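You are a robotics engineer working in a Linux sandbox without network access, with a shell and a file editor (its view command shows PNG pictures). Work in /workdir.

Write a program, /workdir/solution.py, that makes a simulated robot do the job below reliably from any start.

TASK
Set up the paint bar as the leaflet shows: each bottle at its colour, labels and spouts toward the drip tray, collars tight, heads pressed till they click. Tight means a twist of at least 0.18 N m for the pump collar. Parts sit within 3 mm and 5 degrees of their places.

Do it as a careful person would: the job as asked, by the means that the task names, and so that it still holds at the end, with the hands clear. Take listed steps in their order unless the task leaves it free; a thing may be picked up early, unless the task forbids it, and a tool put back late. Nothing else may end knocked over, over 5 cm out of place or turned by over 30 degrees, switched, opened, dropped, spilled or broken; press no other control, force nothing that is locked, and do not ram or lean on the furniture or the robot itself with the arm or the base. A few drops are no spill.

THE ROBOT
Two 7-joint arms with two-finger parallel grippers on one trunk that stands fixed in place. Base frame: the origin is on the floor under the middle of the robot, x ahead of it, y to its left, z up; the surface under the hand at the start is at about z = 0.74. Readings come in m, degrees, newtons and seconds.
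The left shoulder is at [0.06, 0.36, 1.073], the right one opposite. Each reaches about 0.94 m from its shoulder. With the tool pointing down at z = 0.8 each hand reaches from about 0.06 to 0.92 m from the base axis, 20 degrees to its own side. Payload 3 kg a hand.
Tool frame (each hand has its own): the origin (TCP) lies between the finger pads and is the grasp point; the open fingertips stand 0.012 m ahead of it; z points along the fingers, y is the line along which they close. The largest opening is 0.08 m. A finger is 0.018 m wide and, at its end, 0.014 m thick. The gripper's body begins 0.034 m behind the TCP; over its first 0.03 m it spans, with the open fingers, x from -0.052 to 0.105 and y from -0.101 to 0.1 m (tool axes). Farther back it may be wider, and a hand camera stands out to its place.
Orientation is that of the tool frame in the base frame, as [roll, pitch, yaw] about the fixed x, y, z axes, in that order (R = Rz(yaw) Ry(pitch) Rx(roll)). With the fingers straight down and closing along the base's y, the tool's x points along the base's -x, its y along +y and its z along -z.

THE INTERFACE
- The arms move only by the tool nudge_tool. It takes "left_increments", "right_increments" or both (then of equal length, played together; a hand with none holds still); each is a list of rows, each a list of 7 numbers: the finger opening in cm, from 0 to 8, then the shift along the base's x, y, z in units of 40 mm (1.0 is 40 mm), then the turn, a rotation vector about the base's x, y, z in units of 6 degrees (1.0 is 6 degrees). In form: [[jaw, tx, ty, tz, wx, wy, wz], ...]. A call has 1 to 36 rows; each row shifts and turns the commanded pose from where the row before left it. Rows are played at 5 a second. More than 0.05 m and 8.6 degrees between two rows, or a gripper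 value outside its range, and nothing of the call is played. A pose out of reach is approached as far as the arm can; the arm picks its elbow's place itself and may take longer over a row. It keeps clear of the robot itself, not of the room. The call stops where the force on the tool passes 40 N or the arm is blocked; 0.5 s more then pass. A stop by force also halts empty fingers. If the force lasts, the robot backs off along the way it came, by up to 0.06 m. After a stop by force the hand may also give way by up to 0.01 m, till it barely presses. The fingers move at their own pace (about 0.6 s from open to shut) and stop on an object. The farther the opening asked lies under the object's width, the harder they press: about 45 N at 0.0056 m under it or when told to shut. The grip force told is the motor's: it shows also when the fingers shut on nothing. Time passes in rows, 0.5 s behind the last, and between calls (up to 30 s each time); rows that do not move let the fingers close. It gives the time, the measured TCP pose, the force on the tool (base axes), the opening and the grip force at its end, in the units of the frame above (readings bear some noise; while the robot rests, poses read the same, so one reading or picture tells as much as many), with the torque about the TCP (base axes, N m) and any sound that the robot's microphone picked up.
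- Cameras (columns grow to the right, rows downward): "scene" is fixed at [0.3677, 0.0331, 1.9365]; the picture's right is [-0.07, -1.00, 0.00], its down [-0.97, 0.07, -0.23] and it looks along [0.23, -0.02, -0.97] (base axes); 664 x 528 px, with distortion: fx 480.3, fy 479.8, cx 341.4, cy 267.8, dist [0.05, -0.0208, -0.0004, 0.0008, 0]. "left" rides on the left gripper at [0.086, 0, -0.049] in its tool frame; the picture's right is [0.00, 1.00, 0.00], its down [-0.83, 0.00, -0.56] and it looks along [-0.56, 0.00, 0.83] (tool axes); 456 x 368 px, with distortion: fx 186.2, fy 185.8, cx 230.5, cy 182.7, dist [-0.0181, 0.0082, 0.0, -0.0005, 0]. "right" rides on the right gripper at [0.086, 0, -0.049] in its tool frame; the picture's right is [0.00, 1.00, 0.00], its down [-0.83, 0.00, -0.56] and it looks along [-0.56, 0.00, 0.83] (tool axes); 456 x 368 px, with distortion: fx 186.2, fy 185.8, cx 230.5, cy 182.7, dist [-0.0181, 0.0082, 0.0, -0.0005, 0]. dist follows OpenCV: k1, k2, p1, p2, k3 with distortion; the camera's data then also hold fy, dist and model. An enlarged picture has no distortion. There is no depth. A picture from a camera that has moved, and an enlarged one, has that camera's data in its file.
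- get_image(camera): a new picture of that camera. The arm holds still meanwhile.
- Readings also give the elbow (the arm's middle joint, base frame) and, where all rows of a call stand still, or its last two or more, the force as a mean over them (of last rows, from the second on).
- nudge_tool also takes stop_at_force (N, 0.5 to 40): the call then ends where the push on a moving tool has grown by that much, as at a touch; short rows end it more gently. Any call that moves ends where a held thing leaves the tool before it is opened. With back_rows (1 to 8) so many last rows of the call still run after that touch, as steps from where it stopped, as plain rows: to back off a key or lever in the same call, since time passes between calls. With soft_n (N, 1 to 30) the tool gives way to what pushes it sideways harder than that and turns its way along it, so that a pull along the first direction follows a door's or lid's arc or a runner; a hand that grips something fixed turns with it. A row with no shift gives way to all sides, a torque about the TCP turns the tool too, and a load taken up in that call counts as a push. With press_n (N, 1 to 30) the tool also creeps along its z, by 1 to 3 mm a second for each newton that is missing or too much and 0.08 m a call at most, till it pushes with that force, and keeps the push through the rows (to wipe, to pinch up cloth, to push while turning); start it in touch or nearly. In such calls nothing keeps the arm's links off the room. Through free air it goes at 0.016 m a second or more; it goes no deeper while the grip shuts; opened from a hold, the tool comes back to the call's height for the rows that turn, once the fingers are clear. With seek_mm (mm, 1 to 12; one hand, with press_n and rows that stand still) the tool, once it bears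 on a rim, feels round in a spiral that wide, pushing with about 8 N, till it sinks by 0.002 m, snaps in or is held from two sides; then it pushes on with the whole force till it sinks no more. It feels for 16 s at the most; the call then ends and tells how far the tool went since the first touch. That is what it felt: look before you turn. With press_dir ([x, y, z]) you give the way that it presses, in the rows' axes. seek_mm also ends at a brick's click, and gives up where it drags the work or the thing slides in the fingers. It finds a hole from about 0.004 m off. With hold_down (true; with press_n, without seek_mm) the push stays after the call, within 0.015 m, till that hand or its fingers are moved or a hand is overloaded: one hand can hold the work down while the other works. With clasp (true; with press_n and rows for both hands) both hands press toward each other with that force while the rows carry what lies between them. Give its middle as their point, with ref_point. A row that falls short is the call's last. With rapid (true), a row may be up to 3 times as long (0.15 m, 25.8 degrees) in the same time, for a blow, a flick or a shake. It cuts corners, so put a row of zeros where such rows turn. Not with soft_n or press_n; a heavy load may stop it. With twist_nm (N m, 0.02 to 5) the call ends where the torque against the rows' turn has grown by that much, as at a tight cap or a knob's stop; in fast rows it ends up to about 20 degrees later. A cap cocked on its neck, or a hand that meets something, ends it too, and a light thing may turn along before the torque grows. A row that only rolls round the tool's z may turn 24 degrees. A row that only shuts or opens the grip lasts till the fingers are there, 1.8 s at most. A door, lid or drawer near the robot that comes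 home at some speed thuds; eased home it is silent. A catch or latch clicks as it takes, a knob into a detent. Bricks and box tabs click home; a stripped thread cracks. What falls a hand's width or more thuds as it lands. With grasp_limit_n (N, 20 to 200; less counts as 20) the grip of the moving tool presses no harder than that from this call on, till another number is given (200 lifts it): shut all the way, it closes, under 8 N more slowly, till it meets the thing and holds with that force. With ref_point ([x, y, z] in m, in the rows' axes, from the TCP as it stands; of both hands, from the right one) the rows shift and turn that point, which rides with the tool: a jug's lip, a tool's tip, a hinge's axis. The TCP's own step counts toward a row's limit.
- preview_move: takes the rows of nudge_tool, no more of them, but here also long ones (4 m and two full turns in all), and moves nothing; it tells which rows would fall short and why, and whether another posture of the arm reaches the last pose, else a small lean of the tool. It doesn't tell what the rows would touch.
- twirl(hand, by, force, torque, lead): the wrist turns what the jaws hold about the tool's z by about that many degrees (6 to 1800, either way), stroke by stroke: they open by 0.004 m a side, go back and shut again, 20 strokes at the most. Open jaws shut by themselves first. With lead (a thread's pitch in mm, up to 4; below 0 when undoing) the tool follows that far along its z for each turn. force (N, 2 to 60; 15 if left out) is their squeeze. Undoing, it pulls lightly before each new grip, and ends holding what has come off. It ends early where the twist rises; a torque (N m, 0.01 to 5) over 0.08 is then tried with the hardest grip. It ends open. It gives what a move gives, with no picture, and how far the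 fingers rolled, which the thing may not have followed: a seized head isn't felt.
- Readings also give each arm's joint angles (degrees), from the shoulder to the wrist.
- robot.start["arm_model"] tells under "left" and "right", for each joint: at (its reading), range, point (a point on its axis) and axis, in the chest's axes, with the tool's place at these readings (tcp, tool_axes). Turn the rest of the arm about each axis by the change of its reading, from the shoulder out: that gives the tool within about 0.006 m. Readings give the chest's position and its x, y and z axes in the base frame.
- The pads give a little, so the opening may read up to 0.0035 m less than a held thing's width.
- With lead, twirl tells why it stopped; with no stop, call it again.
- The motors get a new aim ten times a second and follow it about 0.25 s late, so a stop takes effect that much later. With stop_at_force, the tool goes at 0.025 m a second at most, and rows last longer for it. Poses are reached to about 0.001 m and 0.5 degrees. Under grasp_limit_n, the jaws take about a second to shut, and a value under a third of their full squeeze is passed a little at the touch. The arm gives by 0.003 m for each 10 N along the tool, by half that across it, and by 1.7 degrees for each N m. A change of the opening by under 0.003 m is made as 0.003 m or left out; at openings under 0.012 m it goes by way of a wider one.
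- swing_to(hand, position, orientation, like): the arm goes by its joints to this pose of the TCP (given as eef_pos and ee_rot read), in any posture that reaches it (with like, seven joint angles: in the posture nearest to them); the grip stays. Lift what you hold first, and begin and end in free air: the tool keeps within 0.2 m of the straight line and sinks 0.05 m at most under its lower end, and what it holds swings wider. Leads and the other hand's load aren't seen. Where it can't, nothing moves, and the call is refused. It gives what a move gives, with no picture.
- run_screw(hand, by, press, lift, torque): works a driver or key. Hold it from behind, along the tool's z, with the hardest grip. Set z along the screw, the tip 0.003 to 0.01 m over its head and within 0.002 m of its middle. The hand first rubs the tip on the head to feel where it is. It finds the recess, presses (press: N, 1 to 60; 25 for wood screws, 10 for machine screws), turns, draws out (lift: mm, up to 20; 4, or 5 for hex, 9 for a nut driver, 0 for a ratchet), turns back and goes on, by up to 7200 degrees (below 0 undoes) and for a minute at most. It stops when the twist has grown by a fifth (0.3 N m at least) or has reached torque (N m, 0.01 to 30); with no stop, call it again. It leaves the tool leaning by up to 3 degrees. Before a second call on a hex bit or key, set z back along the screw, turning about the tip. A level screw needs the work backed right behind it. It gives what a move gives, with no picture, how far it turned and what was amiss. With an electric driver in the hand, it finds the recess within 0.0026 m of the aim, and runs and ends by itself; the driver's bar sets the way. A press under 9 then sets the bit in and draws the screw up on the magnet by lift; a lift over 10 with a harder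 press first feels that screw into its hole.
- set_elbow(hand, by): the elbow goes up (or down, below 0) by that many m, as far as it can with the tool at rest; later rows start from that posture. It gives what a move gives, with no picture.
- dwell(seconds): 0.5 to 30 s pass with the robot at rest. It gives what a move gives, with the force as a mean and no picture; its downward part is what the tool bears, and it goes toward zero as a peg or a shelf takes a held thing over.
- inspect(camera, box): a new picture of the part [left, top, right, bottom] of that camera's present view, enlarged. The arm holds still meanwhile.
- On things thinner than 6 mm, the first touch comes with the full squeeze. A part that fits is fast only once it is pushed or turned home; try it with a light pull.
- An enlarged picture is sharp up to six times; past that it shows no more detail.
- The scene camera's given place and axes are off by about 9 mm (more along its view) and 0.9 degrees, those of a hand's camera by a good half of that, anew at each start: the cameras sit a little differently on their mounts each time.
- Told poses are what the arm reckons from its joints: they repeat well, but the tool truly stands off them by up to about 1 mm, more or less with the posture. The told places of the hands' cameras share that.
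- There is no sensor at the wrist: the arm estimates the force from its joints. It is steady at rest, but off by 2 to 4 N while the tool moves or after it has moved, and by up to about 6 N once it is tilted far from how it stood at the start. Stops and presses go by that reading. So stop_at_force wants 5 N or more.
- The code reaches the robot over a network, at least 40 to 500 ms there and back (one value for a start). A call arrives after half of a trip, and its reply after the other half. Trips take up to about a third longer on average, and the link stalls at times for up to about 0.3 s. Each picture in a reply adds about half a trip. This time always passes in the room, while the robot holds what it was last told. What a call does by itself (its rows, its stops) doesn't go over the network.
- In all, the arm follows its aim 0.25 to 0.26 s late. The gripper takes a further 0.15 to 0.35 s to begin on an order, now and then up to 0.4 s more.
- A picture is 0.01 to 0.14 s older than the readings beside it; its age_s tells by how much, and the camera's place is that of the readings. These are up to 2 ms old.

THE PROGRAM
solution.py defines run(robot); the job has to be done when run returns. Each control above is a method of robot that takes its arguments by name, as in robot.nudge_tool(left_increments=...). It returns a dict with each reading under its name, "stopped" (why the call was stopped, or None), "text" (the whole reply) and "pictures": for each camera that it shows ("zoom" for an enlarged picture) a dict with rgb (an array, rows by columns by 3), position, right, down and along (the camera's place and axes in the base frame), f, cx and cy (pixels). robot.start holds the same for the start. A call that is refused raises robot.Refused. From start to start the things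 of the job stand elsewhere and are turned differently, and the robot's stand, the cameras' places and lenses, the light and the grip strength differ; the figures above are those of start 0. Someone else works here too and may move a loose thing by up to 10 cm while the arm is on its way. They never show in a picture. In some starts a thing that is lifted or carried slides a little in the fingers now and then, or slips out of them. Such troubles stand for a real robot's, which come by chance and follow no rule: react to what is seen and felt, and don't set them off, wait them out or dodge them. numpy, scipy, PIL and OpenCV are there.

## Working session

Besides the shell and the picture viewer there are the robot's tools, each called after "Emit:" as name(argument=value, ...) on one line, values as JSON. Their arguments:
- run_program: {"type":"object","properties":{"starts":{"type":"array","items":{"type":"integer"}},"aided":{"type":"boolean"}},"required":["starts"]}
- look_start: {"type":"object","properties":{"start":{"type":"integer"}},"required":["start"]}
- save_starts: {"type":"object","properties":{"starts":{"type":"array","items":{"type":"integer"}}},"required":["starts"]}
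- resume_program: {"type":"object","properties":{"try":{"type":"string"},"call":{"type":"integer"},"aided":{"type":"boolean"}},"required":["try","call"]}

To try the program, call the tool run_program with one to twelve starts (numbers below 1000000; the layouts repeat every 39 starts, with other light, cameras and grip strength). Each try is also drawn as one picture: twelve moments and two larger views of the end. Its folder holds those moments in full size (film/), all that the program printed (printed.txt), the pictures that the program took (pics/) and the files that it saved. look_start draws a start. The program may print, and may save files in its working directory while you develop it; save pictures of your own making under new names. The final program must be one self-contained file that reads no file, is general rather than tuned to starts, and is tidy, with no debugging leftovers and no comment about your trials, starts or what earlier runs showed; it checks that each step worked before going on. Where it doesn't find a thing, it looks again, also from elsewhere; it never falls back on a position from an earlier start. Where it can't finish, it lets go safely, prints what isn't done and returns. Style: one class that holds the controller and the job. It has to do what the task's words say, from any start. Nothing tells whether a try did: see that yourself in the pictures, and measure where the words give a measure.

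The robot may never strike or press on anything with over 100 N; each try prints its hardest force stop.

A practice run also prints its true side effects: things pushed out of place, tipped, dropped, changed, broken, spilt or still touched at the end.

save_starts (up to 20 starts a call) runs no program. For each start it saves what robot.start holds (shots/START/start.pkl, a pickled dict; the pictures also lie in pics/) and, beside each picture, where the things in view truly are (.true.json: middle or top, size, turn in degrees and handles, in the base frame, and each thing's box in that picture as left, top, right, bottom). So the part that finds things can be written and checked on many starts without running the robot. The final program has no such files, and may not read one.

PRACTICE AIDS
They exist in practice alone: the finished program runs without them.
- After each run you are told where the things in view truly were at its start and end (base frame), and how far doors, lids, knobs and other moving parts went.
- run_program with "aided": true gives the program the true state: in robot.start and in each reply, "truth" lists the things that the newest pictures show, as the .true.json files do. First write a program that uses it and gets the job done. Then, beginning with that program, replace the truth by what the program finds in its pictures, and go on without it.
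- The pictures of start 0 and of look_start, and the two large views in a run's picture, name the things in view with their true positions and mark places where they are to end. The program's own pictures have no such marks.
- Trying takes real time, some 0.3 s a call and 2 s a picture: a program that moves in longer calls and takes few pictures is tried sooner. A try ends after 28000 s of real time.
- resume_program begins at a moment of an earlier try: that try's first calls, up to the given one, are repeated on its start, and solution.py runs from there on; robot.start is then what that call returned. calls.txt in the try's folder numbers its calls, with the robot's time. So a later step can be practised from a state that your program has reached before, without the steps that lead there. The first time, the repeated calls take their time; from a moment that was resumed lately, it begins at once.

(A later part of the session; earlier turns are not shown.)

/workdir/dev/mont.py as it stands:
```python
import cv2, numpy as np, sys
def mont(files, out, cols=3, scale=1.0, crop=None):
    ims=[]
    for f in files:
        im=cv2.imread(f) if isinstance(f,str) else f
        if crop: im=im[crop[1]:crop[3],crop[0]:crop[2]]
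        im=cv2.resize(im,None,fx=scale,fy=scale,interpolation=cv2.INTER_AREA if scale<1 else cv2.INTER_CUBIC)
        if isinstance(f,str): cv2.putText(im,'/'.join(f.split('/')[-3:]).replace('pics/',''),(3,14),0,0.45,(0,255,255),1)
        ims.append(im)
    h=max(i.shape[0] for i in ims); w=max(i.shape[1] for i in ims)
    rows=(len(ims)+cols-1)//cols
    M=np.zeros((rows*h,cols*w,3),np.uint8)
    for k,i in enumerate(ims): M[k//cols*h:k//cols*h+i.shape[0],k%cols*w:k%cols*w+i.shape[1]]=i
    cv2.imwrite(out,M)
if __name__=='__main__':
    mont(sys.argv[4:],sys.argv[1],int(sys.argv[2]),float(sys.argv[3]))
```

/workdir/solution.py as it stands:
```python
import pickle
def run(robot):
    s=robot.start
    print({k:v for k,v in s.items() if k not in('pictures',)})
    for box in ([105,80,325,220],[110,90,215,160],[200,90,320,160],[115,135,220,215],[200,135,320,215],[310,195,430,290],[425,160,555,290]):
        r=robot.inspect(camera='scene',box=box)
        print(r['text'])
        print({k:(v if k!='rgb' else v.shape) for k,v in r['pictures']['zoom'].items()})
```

View /workdir/dev/m1.png

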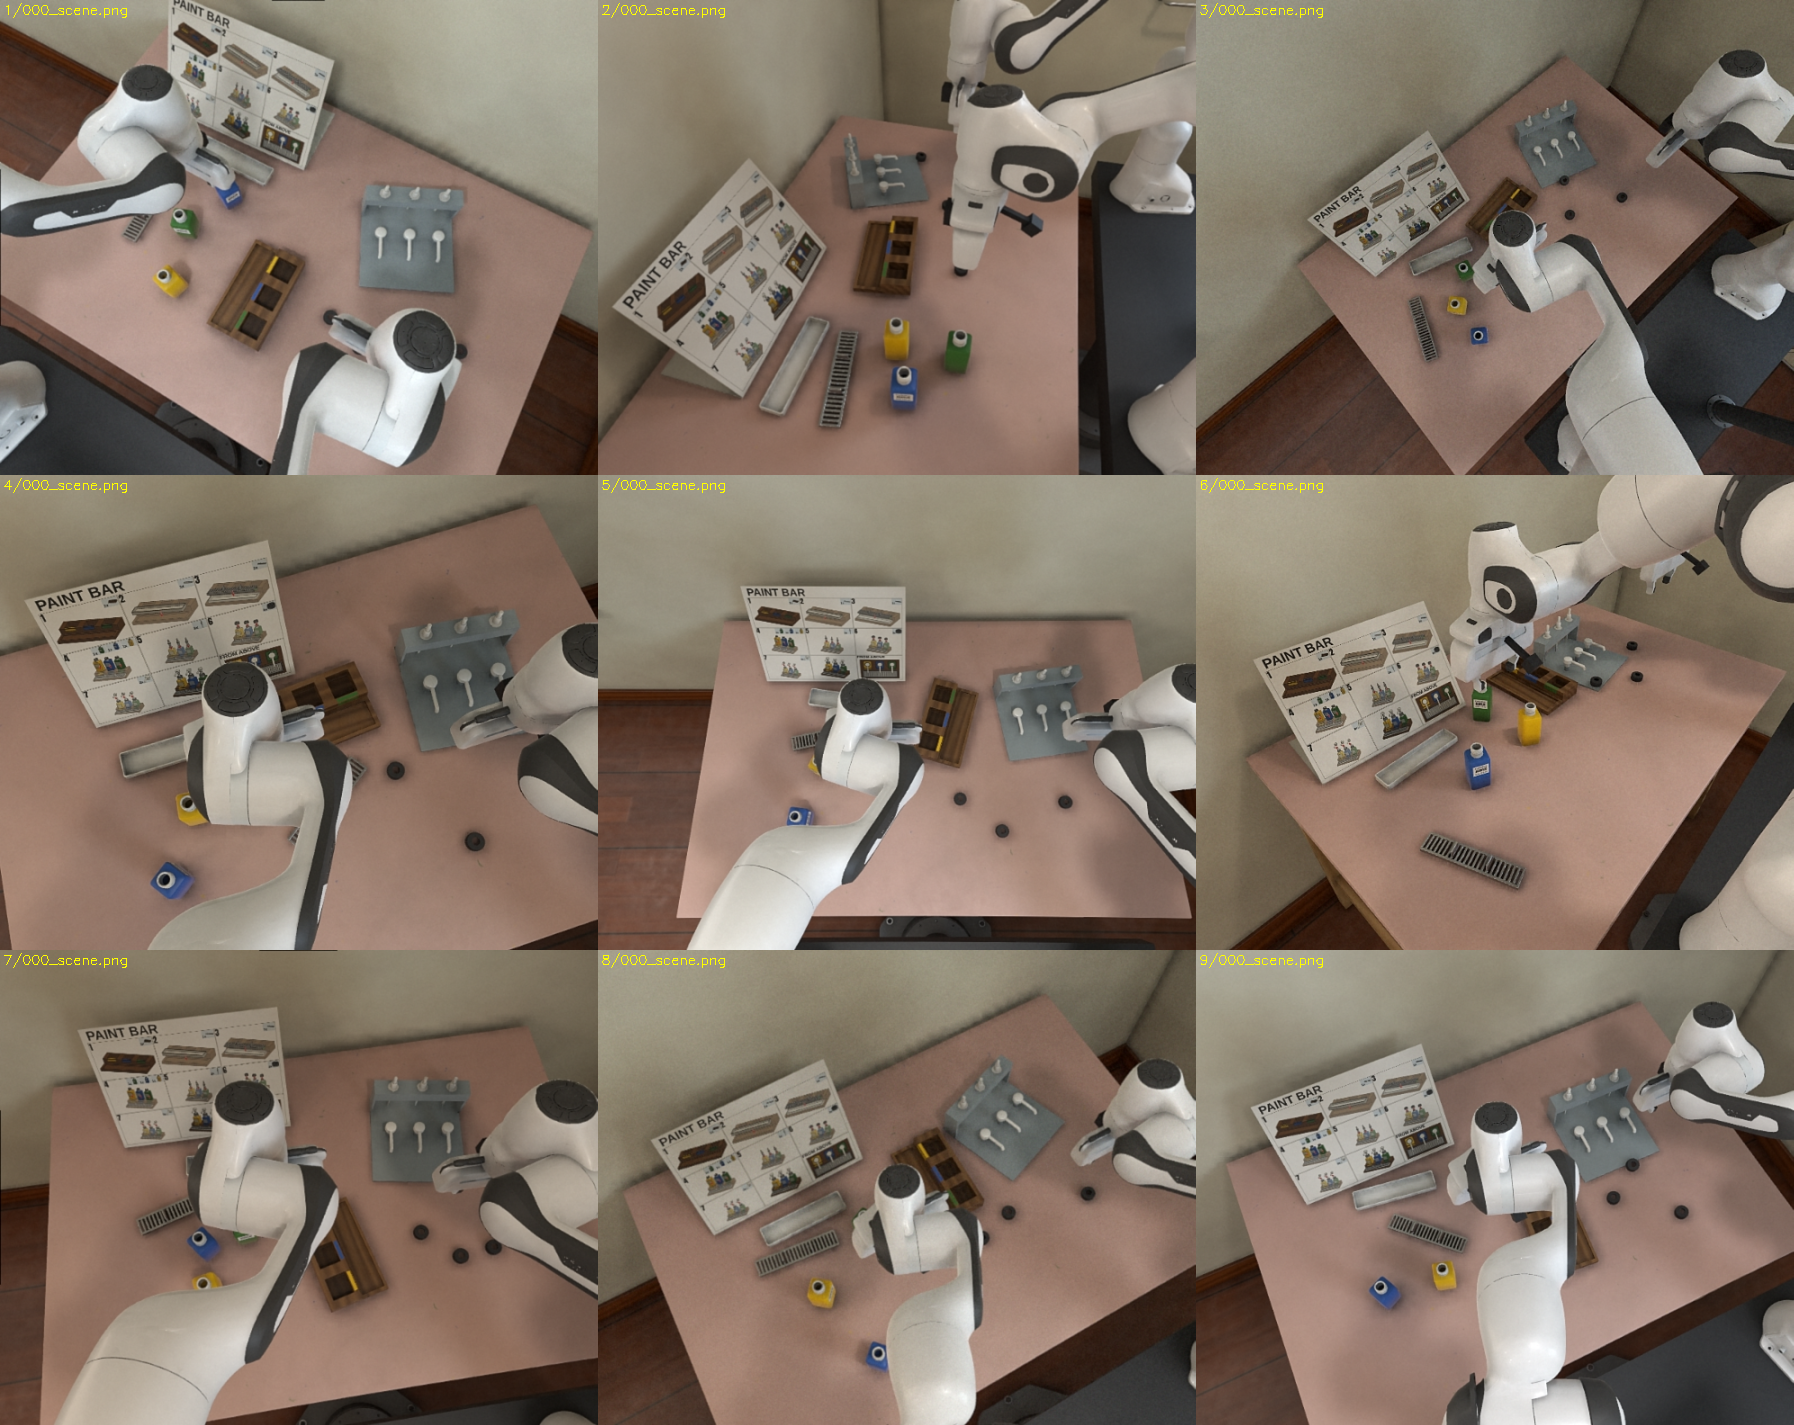

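View /workdir/dev/m2.png

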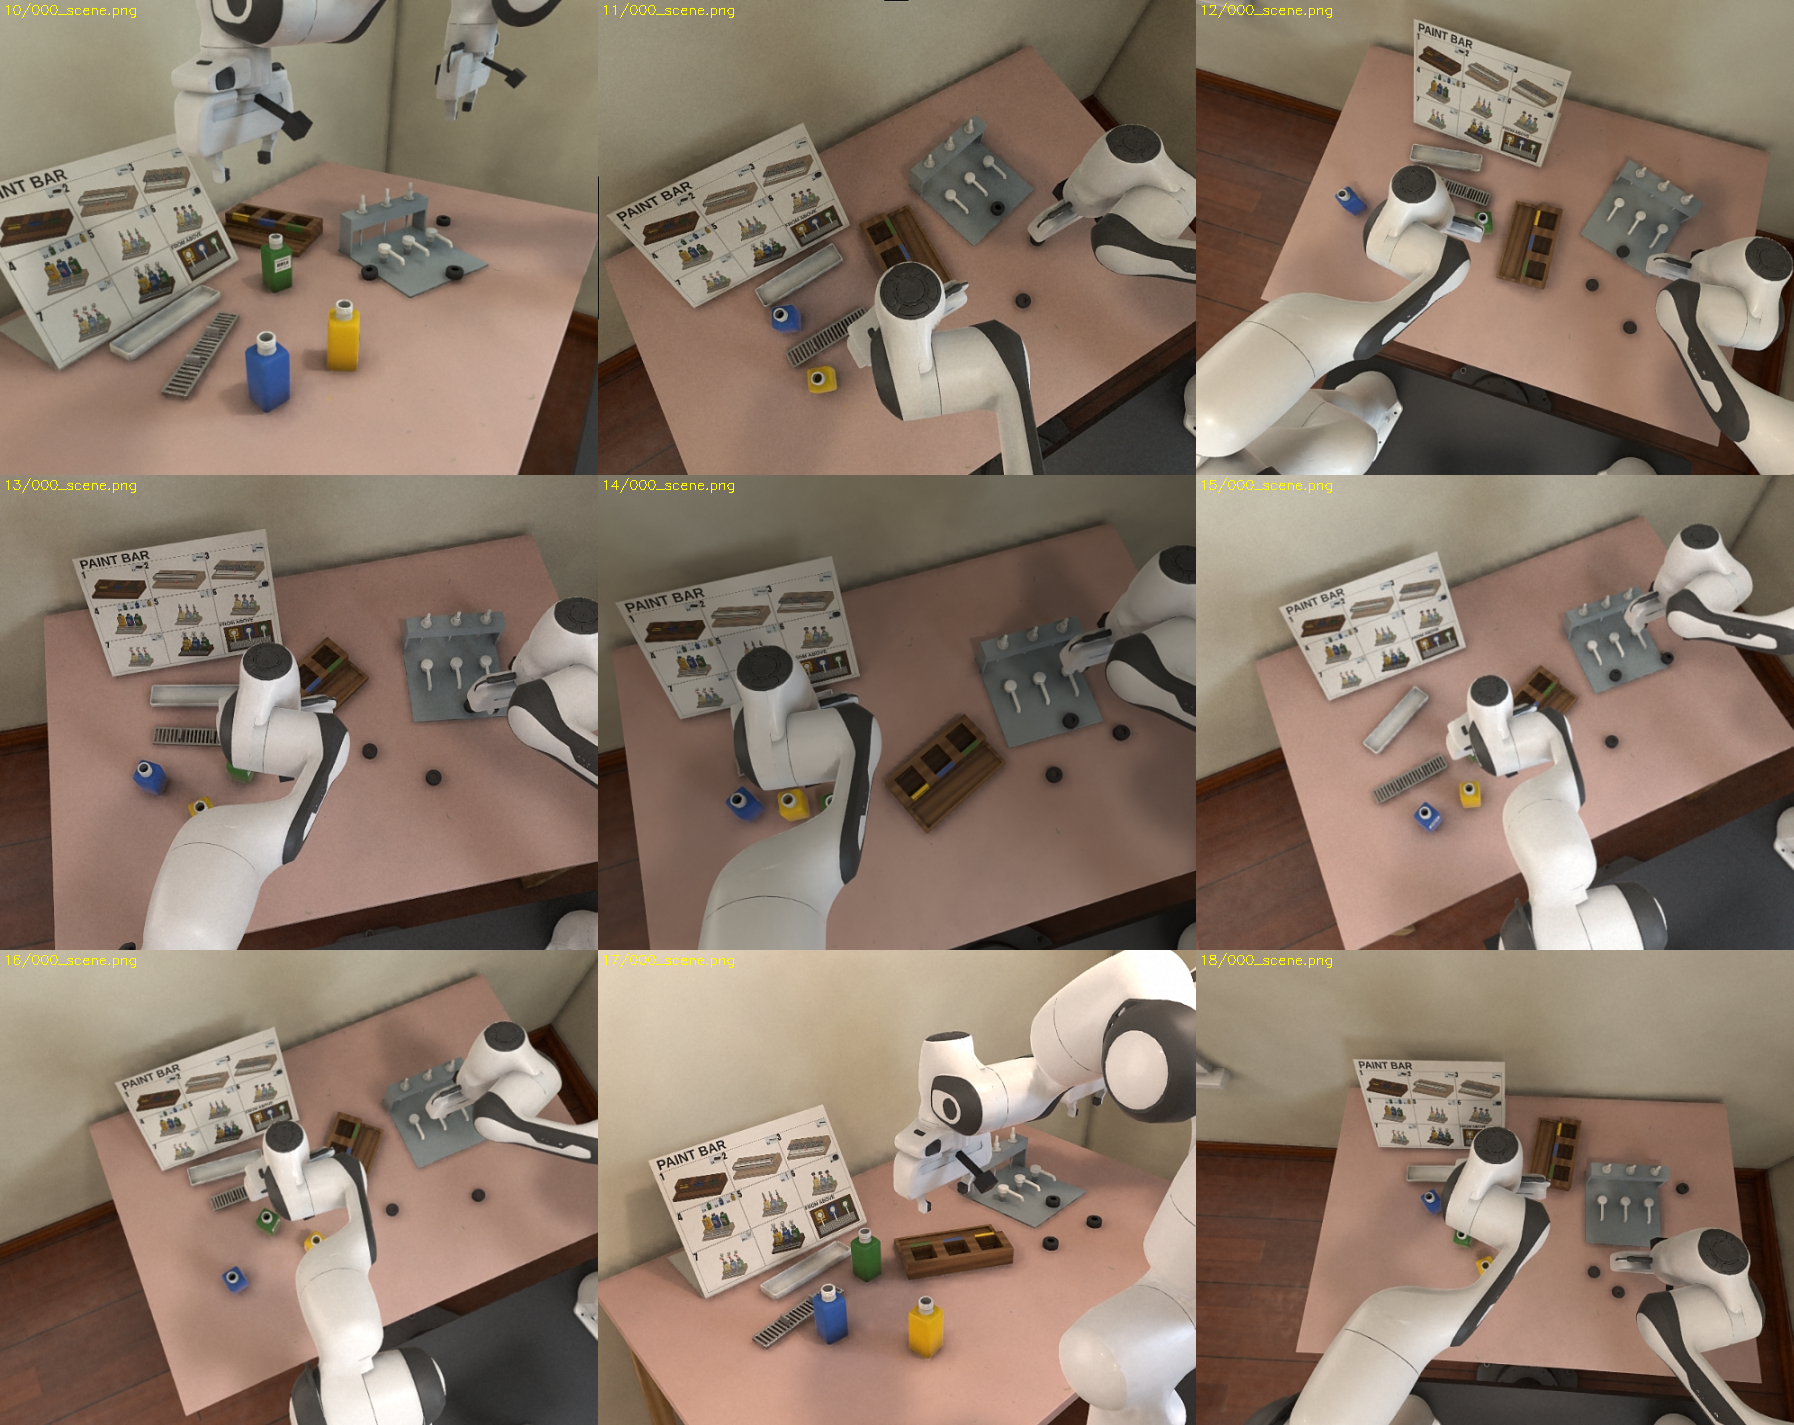

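```bash
cd /workdir; cat > dev/base.py <<'E'
import pickle, json, os
import numpy as np
from scipy.spatial.transform import Rotation as Rot
CAM_R=np.array([[0,1,0],[-0.8258,0,-0.564],[-0.564,0,0.8258]]).T
CAM_P=np.array([0.086,0,-0.049])
def down(yaw):
    return Rot.from_euler('z',yaw,degrees=True).as_matrix()@np.diag([-1.,1,-1])
class B:
    def __init__(s,robot):
        s.r=robot; s.last=robot.start; s.jaw={'left':8,'right':8}; s.log=[]
        s.truth=robot.start.get('truth')
    def pose(s,h):
        return np.array(s.last[h+'_eef_pos']),Rot.from_euler('xyz',s.last[h+'_ee_rot'],degrees=True).as_matrix()
    def rows(s,h,p,R,jaw,step=0.04,ang=8):
        p0,R0=s.pose(h)
        d=np.array(p)-p0; w=Rot.from_matrix(R@R0.T).as_rotvec(degrees=True)
        n=max(1,int(np.ceil(max(np.linalg.norm(d)/step,np.linalg.norm(w)/ang))))
        return [[jaw,*(d/n/0.04),*(w/n/6)]]*n
    def go(s,h,p=None,R=None,jaw=None,step=0.04,ang=8,pad=0,show=False,**k):
        p0,R0=s.pose(h)
        p=p0 if p is None else np.array(p,float); R=R0 if R is None else R
        if jaw is not None: s.jaw[h]=jaw
        rows=s.rows(h,p,R,s.jaw[h],step,ang)+[[s.jaw[h],0,0,0,0,0,0]]*pad
        for i in range(0,len(rows),36):
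            s.last=s.r.nudge_tool(**{h+'_increments':[list(map(float,r)) for r in rows[i:i+36]]},**k)
            if s.last['stopped']: break
        p1,R1=s.pose(h)
        if show or s.last['stopped']: s.show(h)
        return np.linalg.norm(p1-p)
    def show(s,h,tag=''):
        l=s.last
        print(tag,h,'t',l['t'],l[h+'_eef_pos'],l[h+'_ee_rot'],'F',l[h+'_wrist_force'],'T',l[h+'_ft_torque'],'w',l[h+'_width'],l[h+'_gripper_force'],'STOP',l['stopped'],[x for x in l['text'].split('\n') if not x.startswith(('left_','right_','t:','chest'))])
    def snap(s,cam,tag,box=None):
        r=s.r.get_image(camera=cam) if box is None else s.r.inspect(camera=cam,box=[int(b) for b in box])
        pic=r['pictures'][cam if box is None else 'zoom']
        s.log.append(dict(tag=tag,cam=cam,pic=pic,pose=s.pose(cam) if cam!='scene' else None,truth=r.get('truth'),box=box))
        if box is None: s.full=pic
        return pic
    def zoom_at(s,h,tag,P,rad):
        p,R=s.pose(h); c=(np.array(P)-(p+R@CAM_P))@(R@CAM_R)
        pic=s.r.start['pictures'][h]
        u=pic['cx']+pic['f']*c[0]/c[2]; v=pic['cy']+pic['f']*c[1]/c[2]; r=pic['f']*rad/c[2]
        return s.snap(h,tag,[max(0,u-r*1.24),max(0,v-r),min(456,u+r*1.24),min(368,v+r)])
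    def save(s):
        pickle.dump(s.log,open('log.pkl','wb'))
    def find(s,name):
        return [t for t in s.truth if name in t['name']]
E
cat dev/base.py > solution.py; cat >> solution.py <<'E'
def view(b,h,P,yaw,pitch,dist):
    # camera looks at P from dist, pitch = angle from vertical
    Rt=Rot.from_euler('z',yaw,degrees=True).as_matrix()@Rot.from_euler('y',34.3-pitch,degrees=True).as_matrix()@np.diag([-1.,1,-1])
    al=(Rt@CAM_R)[:,2]
    p=np.array(P)-al*dist-Rt@CAM_P
    e=b.go(h,p,Rt); print('view',h,p.round(3),round(e,4),b.last[h+'_joint angles'])
def run(robot):
    b=B(robot)
    b.go('right',[0.45,-0.5,1.05],down(0),show=True)
    print(b.last['text'], list(b.last['pictures']))
    st=b.find('stand')[0]['centre']
    for yaw,pitch in((-16,10),(-16,40),(-90,35)):
        view(b,'left',st,yaw,pitch,0.25); b.snap('left','standfull'); b.zoom_at('left','stand',st,0.11)
    for nm,rad in(('tray',0.1),('grate',0.1),('green',0.06)):
        P=b.find(nm)[0]['centre']
        for yaw,pitch in((0,10),(0,45),(-70,45)):
            view(b,'left',P,yaw,pitch,0.28); b.zoom_at('left',nm,P,rad)
    b.go('left',[0.45,0.5,1.05],down(0),show=True)
    for nm,rad,k in(('barrel',0.07,0),('head',0.045,0),('collar',0.025,0)):
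        P=b.find(nm)[k]['centre']
        for yaw,pitch in((9,10),(9,50),(80,55)):
            view(b,'right',P,yaw,pitch,0.25); b.zoom_at('right',nm,P,rad)
    b.snap('right','full')
    b.snap('scene','full')
    b.save()
E
```

```text
(no output)
```

Emit:
run_program(starts=[0], aided=true)

```text
start 0: the program ran to its end; ended at 56 s after 49 calls; force stops 0; side effects: none; picture: runs/003_start0/film.png
truly, at the start (base frame, m): paint bar stand middle [0.725, -0.07, 0.761], turned 74.0 degrees; square yellow paint bottle middle [0.535, 0.211, 0.796], turned 75.0 degrees; pump barrel middle [0.83, -0.291, 0.813], turned -81.0 degrees; square blue paint bottle middle [0.622, 0.402, 0.796], turned -117.0 degrees; pump barrel middle [0.84, -0.361, 0.813], turned -81.0 degrees; square green paint bottle middle [0.559, 0.039, 0.796], turned 166.0 degrees; pump barrel middle [0.85, -0.43, 0.813], turned -81.0 degrees; drip tray middle [0.774, 0.284, 0.748], turned 82.0 degrees; steel grate middle [0.643, 0.182, 0.752], turned -88.0 degrees; pump collar middle [0.44, -0.121, 0.748], turned -161.0 degrees; pump head middle [0.725, -0.307, 0.774], turned -81.0 degrees; pump collar middle [0.432, -0.33, 0.748], turned 13.0 degrees; pump head middle [0.736, -0.376, 0.774], turned -81.0 degrees; pump collar middle [0.67, -0.508, 0.753], turned -158.0 degrees; pump head middle [0.746, -0.446, 0.774], turned -81.0 degrees; drying board middle [0.749, -0.374, 0.788], turned -81.0 degrees
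truly, at the end (base frame, m): paint bar stand middle [0.725, -0.07, 0.761], turned 74.0 degrees; square yellow paint bottle middle [0.535, 0.211, 0.796], turned 75.0 degrees; pump barrel middle [0.83, -0.291, 0.813], turned -81.0 degrees; square blue paint bottle middle [0.622, 0.402, 0.796], turned -117.0 degrees; pump barrel middle [0.84, -0.361, 0.813], turned -81.0 degrees; square green paint bottle middle [0.559, 0.039, 0.796], turned 166.0 degrees; pump barrel middle [0.85, -0.43, 0.813], turned -81.0 degrees; drip tray middle [0.774, 0.284, 0.748], turned 82.0 degrees; steel grate middle [0.643, 0.182, 0.752], turned -88.0 degrees; pump collar middle [0.44, -0.121, 0.748], turned -161.0 degrees; pump head middle [0.725, -0.307, 0.774], turned -81.0 degrees; pump collar middle [0.432, -0.33, 0.748], turned 13.0 degrees; pump head middle [0.736, -0.376, 0.774], turned -81.0 degrees; pump collar middle [0.67, -0.508, 0.753], turned -158.0 degrees; pump head middle [0.746, -0.446, 0.774], turned -81.0 degrees; drying board middle [0.749, -0.374, 0.788], turned -81.0 degrees
ripper_force: 0.0
left_joint angles: [11.9, 8.7, 7.0, 118.7, -1.3, 52.7, 19.7]
left_elbow: [0.184, 0.324, 1.3731]
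right_eef_pos: [0.45, -0.5003, 1.0497]
right_ee_rot: [179.9, 0.3, -179.9]
right_wrist_force: [-0.1, 0.1, 1.3]
right_ft_torque: [0.0, 0.0, 0.0]
right_width: 0.08
right_gripper_force: 0.2
right_joint angles: [-13.0, -22.1, -6.6, 145.0, -2.7, 56.8, -17.7]
right_elbow: [0.016, -0.3601, 1.3971]
right joints allow a turn about the tool's z of: [180.0, -230.0]
chest position: [0.0001, 0.0, 1.0731]
chest axes: [[1.0, 0.0, -0.0002], [0.0, 1.0, 0.0], [0.0002, 0.0, 1.0]] []
view left [ 0.739 -0.074  0.927] 0.0824 [25.1, 65.5, 10.0, 31.0, -4.2, 100.6, 19.1]
view left [ 0.657 -0.051  0.912] 0.0015 [25.3, 38.7, 11.6, 88.0, -12.1, 49.1, 25.5]
view left [ 0.725 -0.013  0.918] 0.0012 [14.0, 51.4, 23.8, 66.8, -19.6, 65.4, -52.5]
view left [0.783 0.284 0.944] 0.0564 [7.9, 67.8, 7.9, 27.5, -5.9, 105.3, -4.9]
view left [0.669 0.284 0.914] 0.0005 [0.5, 19.1, 6.8, 121.5, -7.7, 28.8, 13.2]
view left [0.738 0.382 0.914] 0.0022 [-24.5, 33.7, 23.5, 99.0, -3.7, 47.0, -72.7]
view left [0.652 0.182 0.948] 0.0013 [5.0, 34.8, 12.6, 85.1, -0.5, 84.4, 17.7]
view left [0.538 0.182 0.918] 0.0006 [7.9, 4.8, 12.3, 142.0, -11.1, 23.4, 29.6]
view left [0.607 0.28  0.918] 0.0006 [-11.6, 12.4, 18.4, 129.8, 9.8, 33.9, -71.8]
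view left [0.568 0.039 0.992] 0.0005 [15.3, 27.5, 16.1, 91.2, 4.7, 83.5, 29.7]
view left [0.454 0.039 0.962] 0.0007 [21.5, -1.0, 18.6, 140.1, -12.2, 32.7, 49.8]
view left [0.523 0.137 0.962] 0.001 [15.6, 0.5, 8.8, 137.7, 12.7, 35.3, -55.7]
 left t 32.4 [0.4492, 0.5001, 1.0501] [179.8, 0.0, -179.6] F [0.3, -0.6, 1.9] T [0.08, 0.16, 0.01] w 0.08 0.1 STOP None ["left joints allow a turn about the tool's z of: [240.0, -180.0]"]
view right [ 0.844 -0.289  0.979] 0.0787 [2.8, 63.0, 1.7, 28.5, -2.9, 108.6, -3.8]
view right [ 0.736 -0.306  0.95 ] 0.0004 [0.8, 23.5, 3.8, 110.2, -0.6, 30.4, -4.7]
view right [ 0.811 -0.396  0.941] 0.001 [-23.7, 47.1, 24.2, 73.0, 3.6, 61.7, -88.7]
view right [ 0.739 -0.305  0.94 ] 0.0006 [3.4, 50.7, 3.3, 58.1, -4.3, 95.6, -2.1]
view right [ 0.631 -0.322  0.911] 0.0009 [-1.9, 13.2, 5.6, 133.6, 0.0, 17.7, -5.8]
view right [ 0.706 -0.412  0.902] 0.0017 [-32.7, 32.4, 26.7, 104.4, 9.3, 46.8, -96.6]
view right [ 0.454 -0.119  0.914] 0.0017 [4.5, 12.1, 24.5, 126.8, 3.3, 64.9, 19.3]
view right [ 0.346 -0.136  0.885] 0.0006 [4.4, -13.5, 38.3, 171.0, -3.5, 6.5, 37.1]
view right [ 0.421 -0.226  0.876] 0.0008 [86.8, -16.3, -73.9, 163.9, 14.7, 13.4, -81.9]
```

```bash
cd /workdir; ls runs/003_start0 runs/003_start0/pics | tr '\n' ' '; head -20 runs/003_start0/calls.txt | cut -c1-200; cat > dev/sheet.py <<'E'
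import pickle,sys,cv2,numpy as np
sys.path.insert(0,'/workdir/dev')
from mont import mont
L=pickle.load(open(sys.argv[1],'rb'))
idx=eval(sys.argv[2]); ims=[]
for i in idx:
    im=np.ascontiguousarray(L[i]['pic']['rgb'][...,::-1]); cv2.putText(im,f"{i} {L[i]['tag']}",(3,14),0,0.45,(0,255,255),1); ims.append(im)
mont(ims,'/workdir/dev/s.png',int(sys.argv[3]),float(sys.argv[4]) if len(sys.argv)>4 else 1)
E
python3 dev/sheet.py runs/003_start0/log.pkl "range(0,15)" 3
```

```text
runs/003_start0: calls.txt film film.png log.pkl pics printed.txt solution.py  runs/003_start0/pics: 000_left.json 000_left.png 000_right.json 000_right.png 000_scene.json 000_scene.png 003_left.json 003_left.png 004_zoom.json 004_zoom.png 007_left.json 007_left.png 008_zoom.json 008_zoom.png 010_left.json 010_left.png 011_zoom.json 011_zoom.png 014_zoom.json 014_zoom.png 016_zoom.json 016_zoom.png 018_zoom.json 018_zoom.png 021_zoom.json 021_zoom.png 023_zoom.json 023_zoom.png 025_zoom.json 025_zoom.png 028_zoom.json 028_zoom.png 030_zoom.json 030_zoom.png 032_zoom.json 032_zoom.png 036_zoom.json 036_zoom.png 039_zoom.json 039_zoom.png 041_zoom.json 041_zoom.png 044_zoom.json 044_zoom.png 046_zoom.json 046_zoom.png 049_zoom.json 049_zoom.png 051_zoom.json 051_zoom.png 053_zoom.json 053_zoom.png 056_zoom.json 056_zoom.png 057_right.json 057_right.png 058_scene.json 058_scene.png 1 1.4 s nudge_tool
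2 3.4 s nudge_tool
3 3.4 s get_image
4 3.5 s inspect
5 5.2 s nudge_tool
6 5.2 s get_image
7 5.4 s inspect
8 8.0 s nudge_tool
9 8.1 s get_image
10 8.2 s inspect
11 10.8 s nudge_tool
12 10.9 s inspect
13 12.9 s nudge_tool
14 13.0 s inspect
15 15.6 s nudge_tool
16 15.6 s inspect
17 18.2 s nudge_tool
18 18.3 s inspect
19 20.0 s nudge_tool
20 20.1 s inspect
```

View /workdir/dev/s.png

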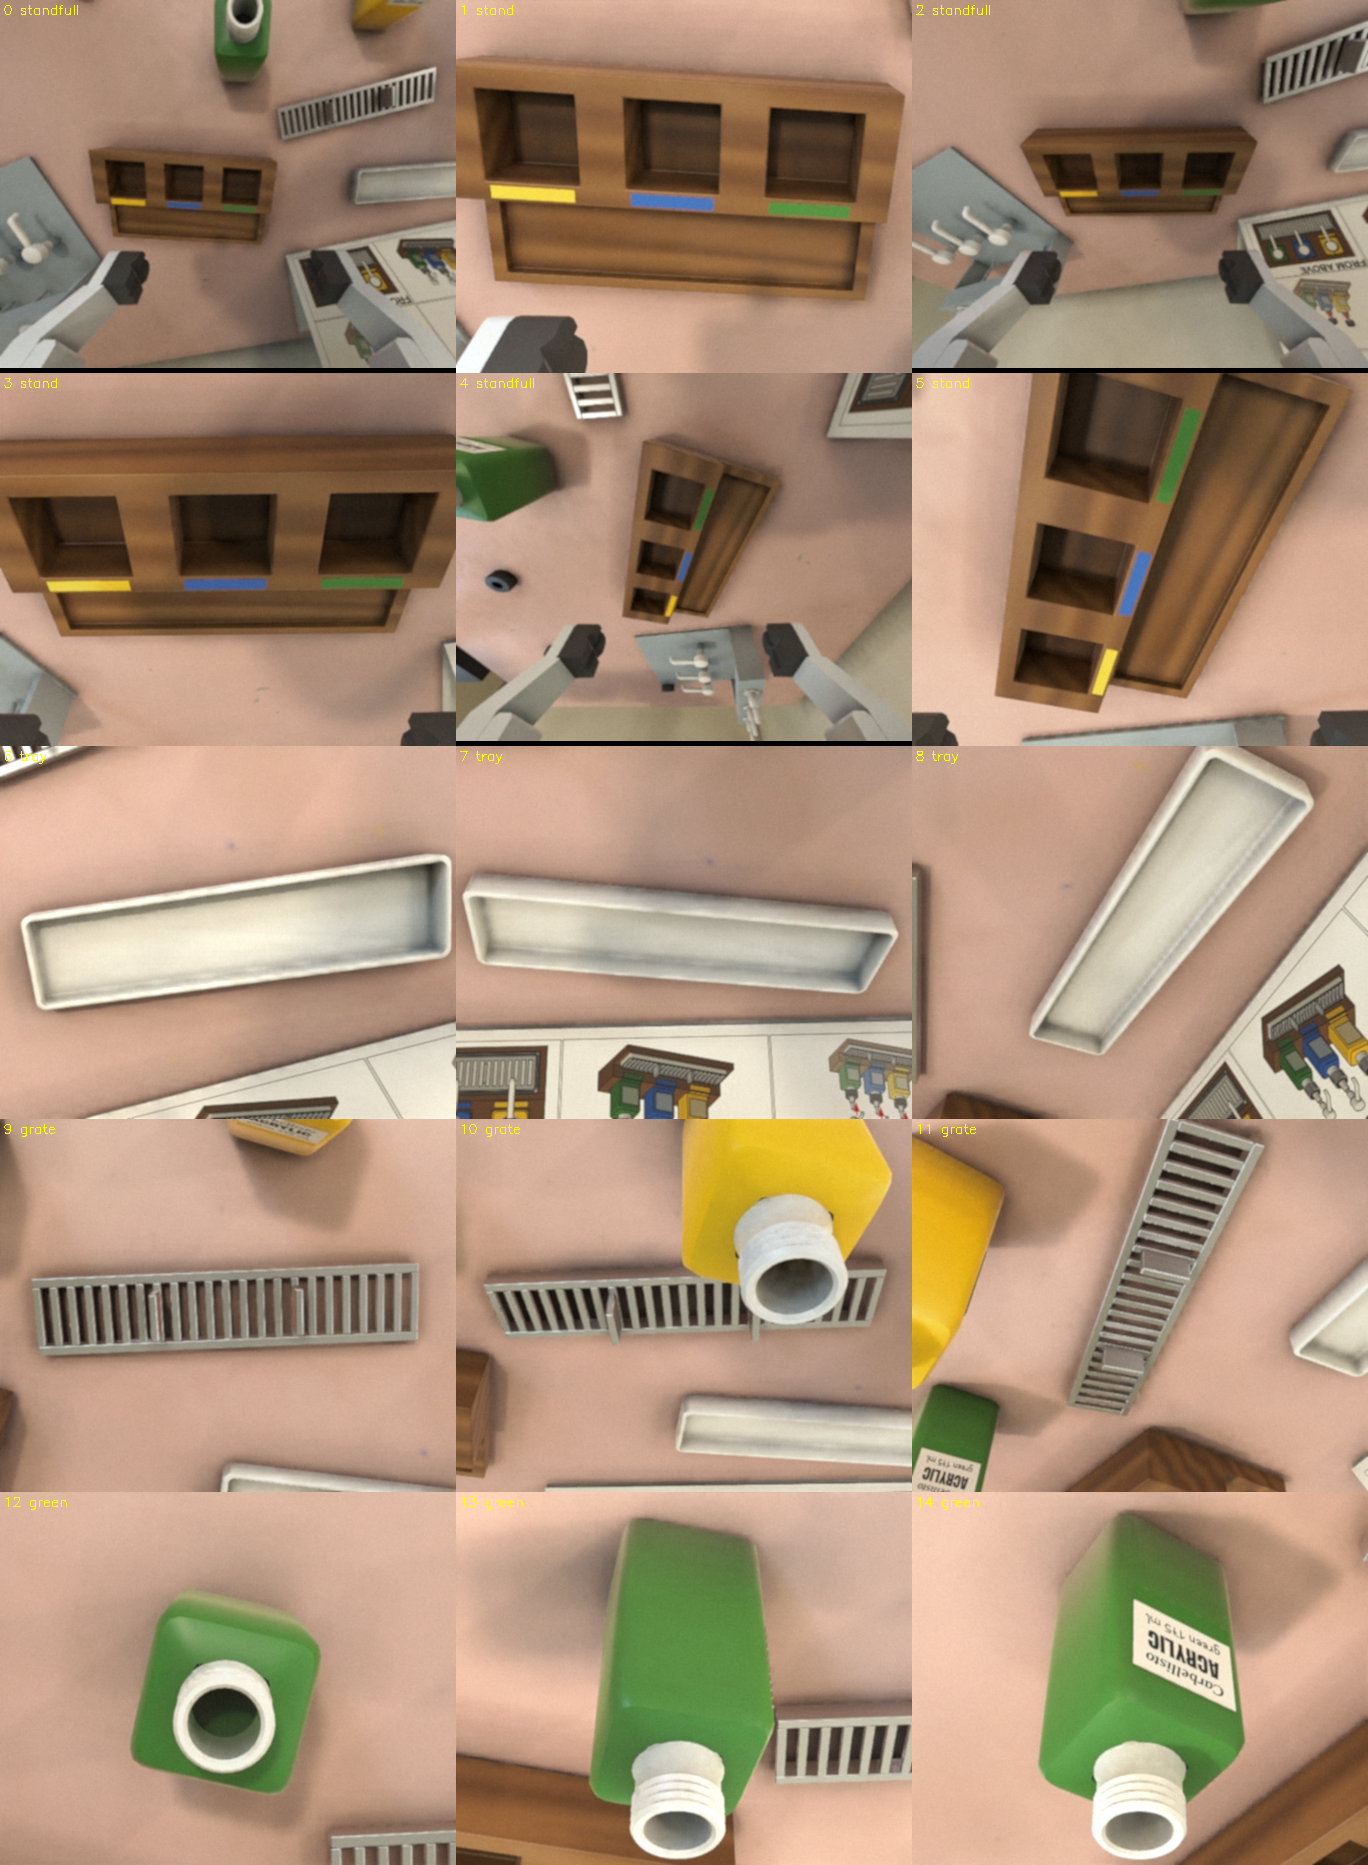

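```bash
cd /workdir; python3 dev/sheet.py runs/003_start0/log.pkl "range(15,26)" 3
```

```text
(no output)
```

View /workdir/dev/s.png

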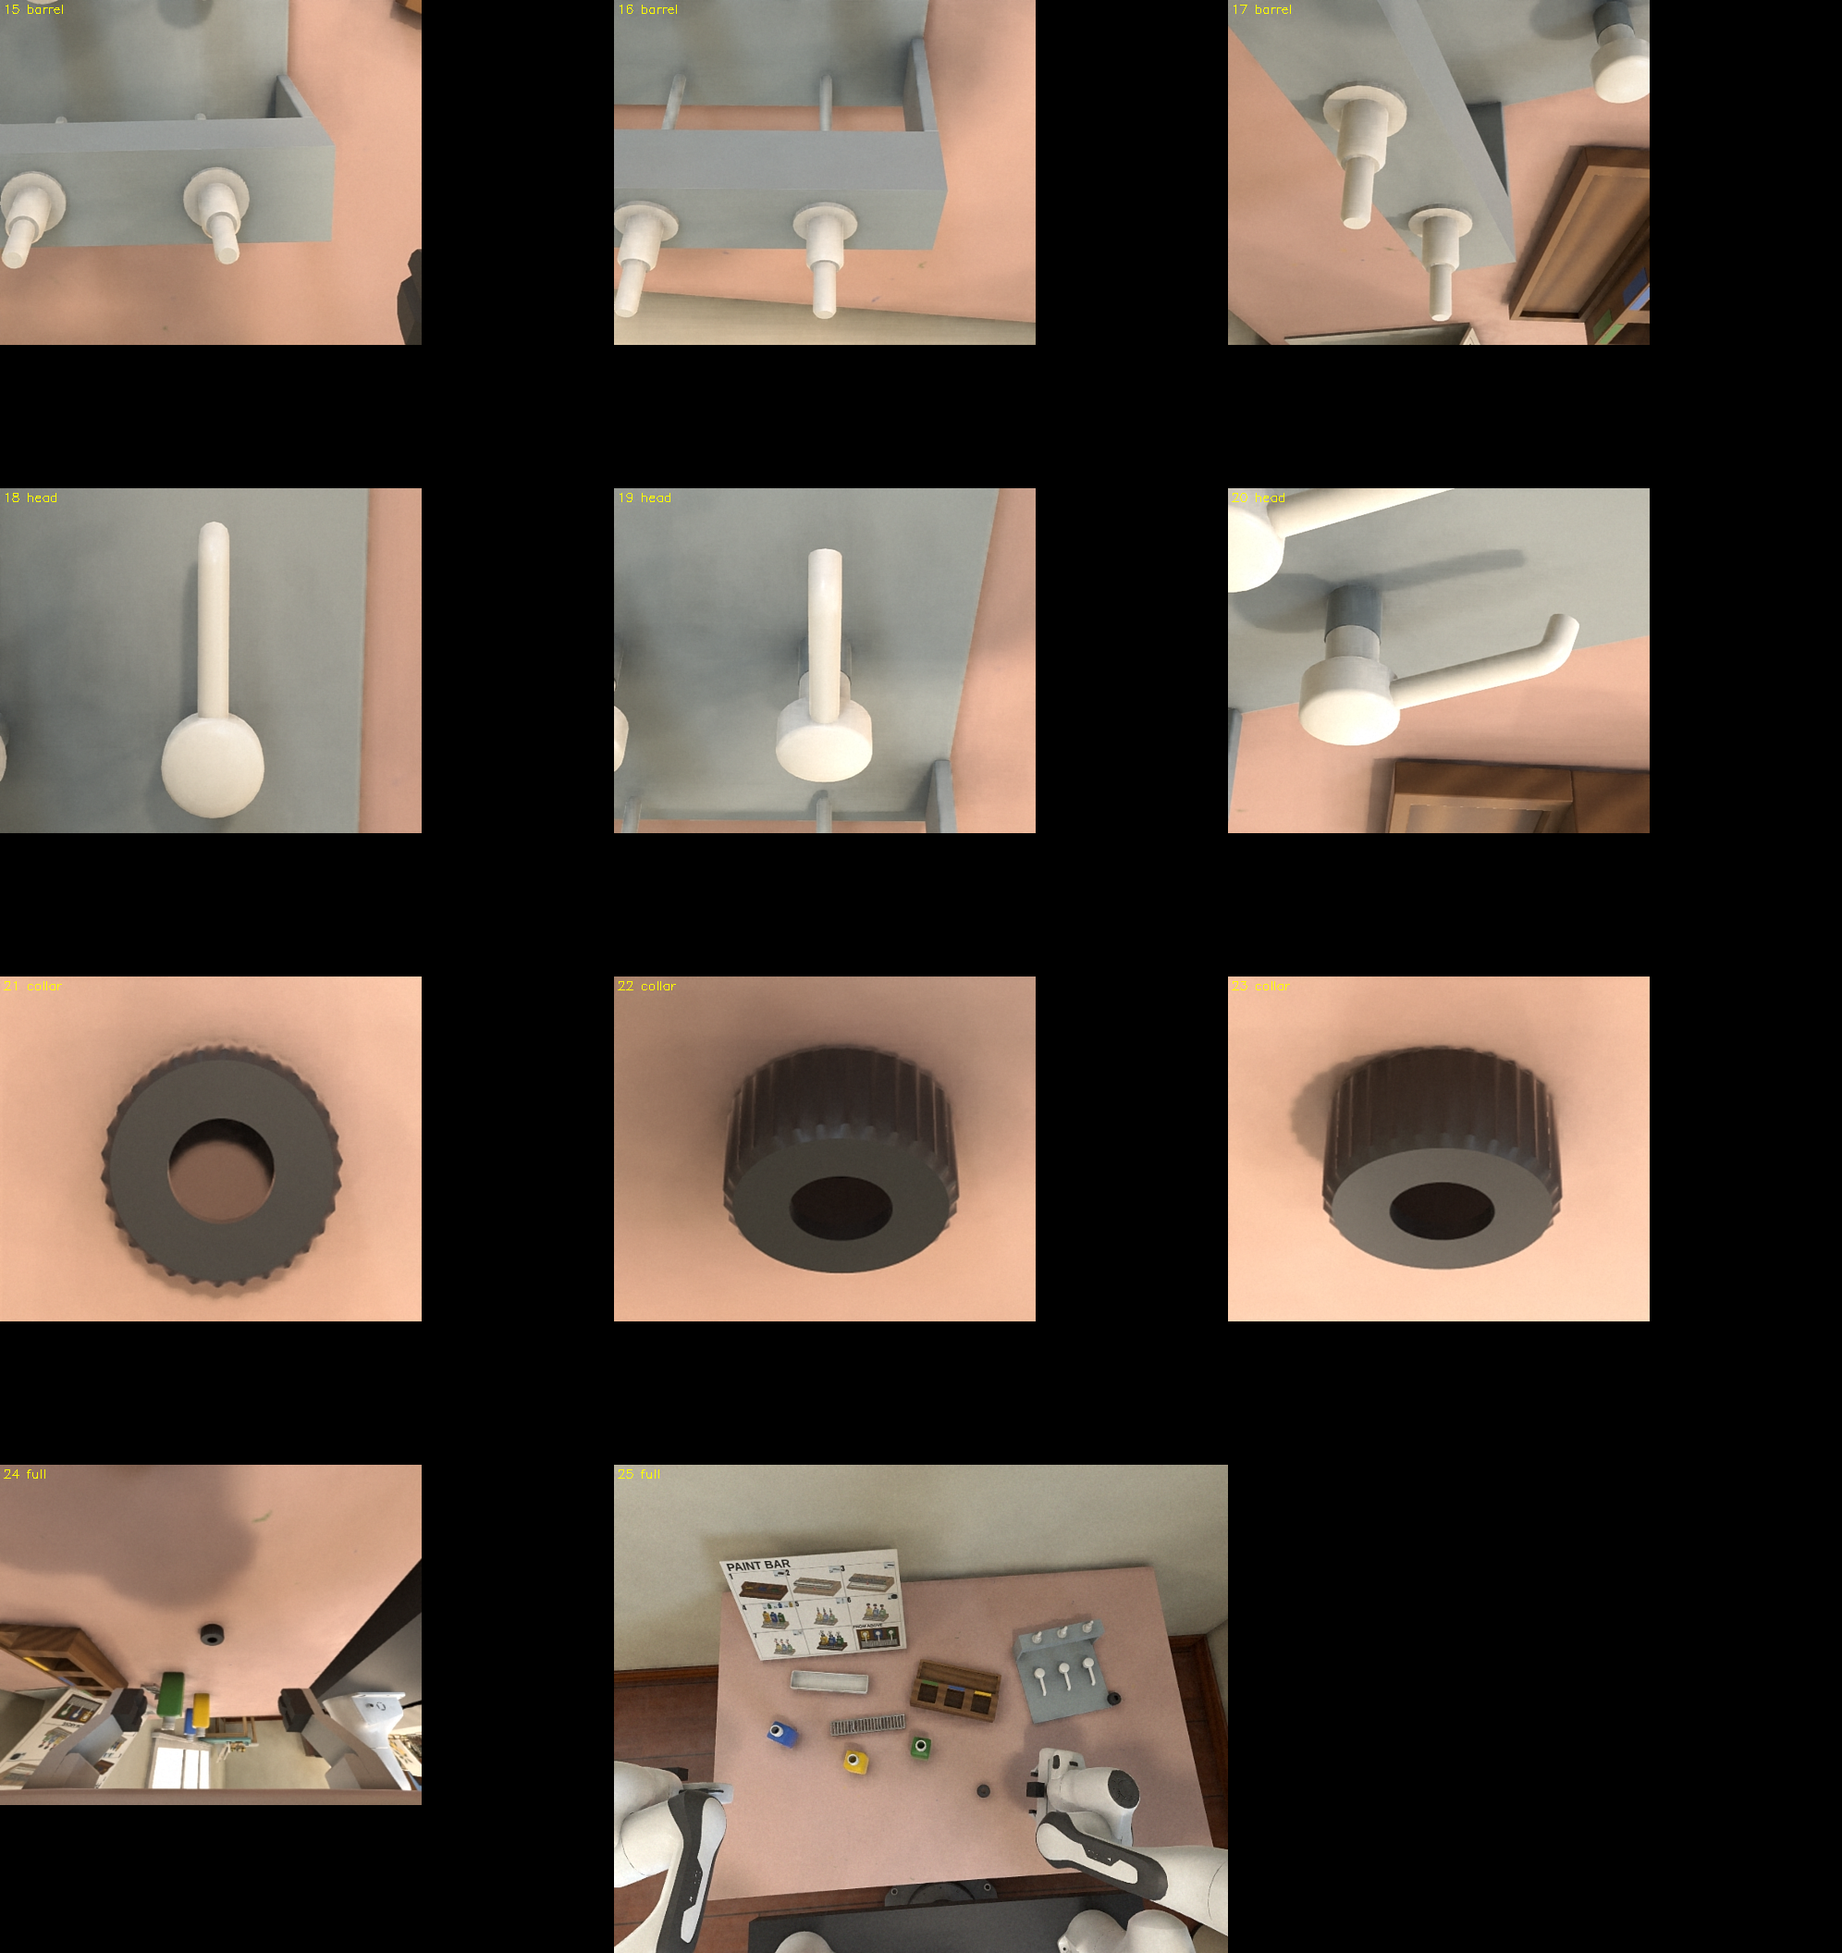

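```bash
cd /workdir; cat dev/base.py > solution.py; cat >> solution.py <<'E'
def loc(t,p):
    return np.array([t['centre'][0],t['centre'][1],0.74])+Rot.from_euler('z',t['yaw'],degrees=True).apply(p)
def run(robot):
    b=B(robot)
    b.go('right',[0.45,-0.5,1.05],down(0))
    st=b.find('stand')[0]
    g=loc(st,[0.036,0.028,0.036])
    b.go('left',g+[0,0,0.16],down(st['yaw']-90),jaw=4.5)
    b.go('left',g+[0,0,0.03],show=True)
    b.go('left',g,stop_at_force=8,show=True)
    b.go('left',jaw=0,pad=4,show=True)
    b.snap('left','grip')
    b.go('left',g+[0,0,0.02],pad=3,show=True)
    b.last=robot.dwell(seconds=1); b.show('left')
    b.snap('left','lift'); print(b.log[-1]['truth'])
    b.go('left',g+[-0.08,-0.05,0.02],down(st['yaw']-90-40),step=0.01,ang=3,show=True)
    b.go('left',g+[-0.08,-0.05,-0.005],stop_at_force=8,show=True)
    b.go('left',jaw=4.5,pad=4,show=True)
    b.go('left',g+[-0.08,-0.05,0.2],show=True)
    # gripper portraits
    for yaw in (0,-90,-180):
        b.go('left',[0.45,0.0,0.95],down(yaw),jaw=8)
        Rt=Rot.from_euler('z',90,degrees=True).as_matrix()@Rot.from_euler('y',-55.7,degrees=True).as_matrix()@np.diag([-1.,1,-1])
        b.go('right',np.array([0.45,-0.42,1.02])-Rt@CAM_P,Rt,show=True)
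        b.snap('right','hand',[228-100,184-90,228+100,184+70]); b.log[-1]['other']=b.pose('left')
    b.save()
E
```

```text
(no output)
```

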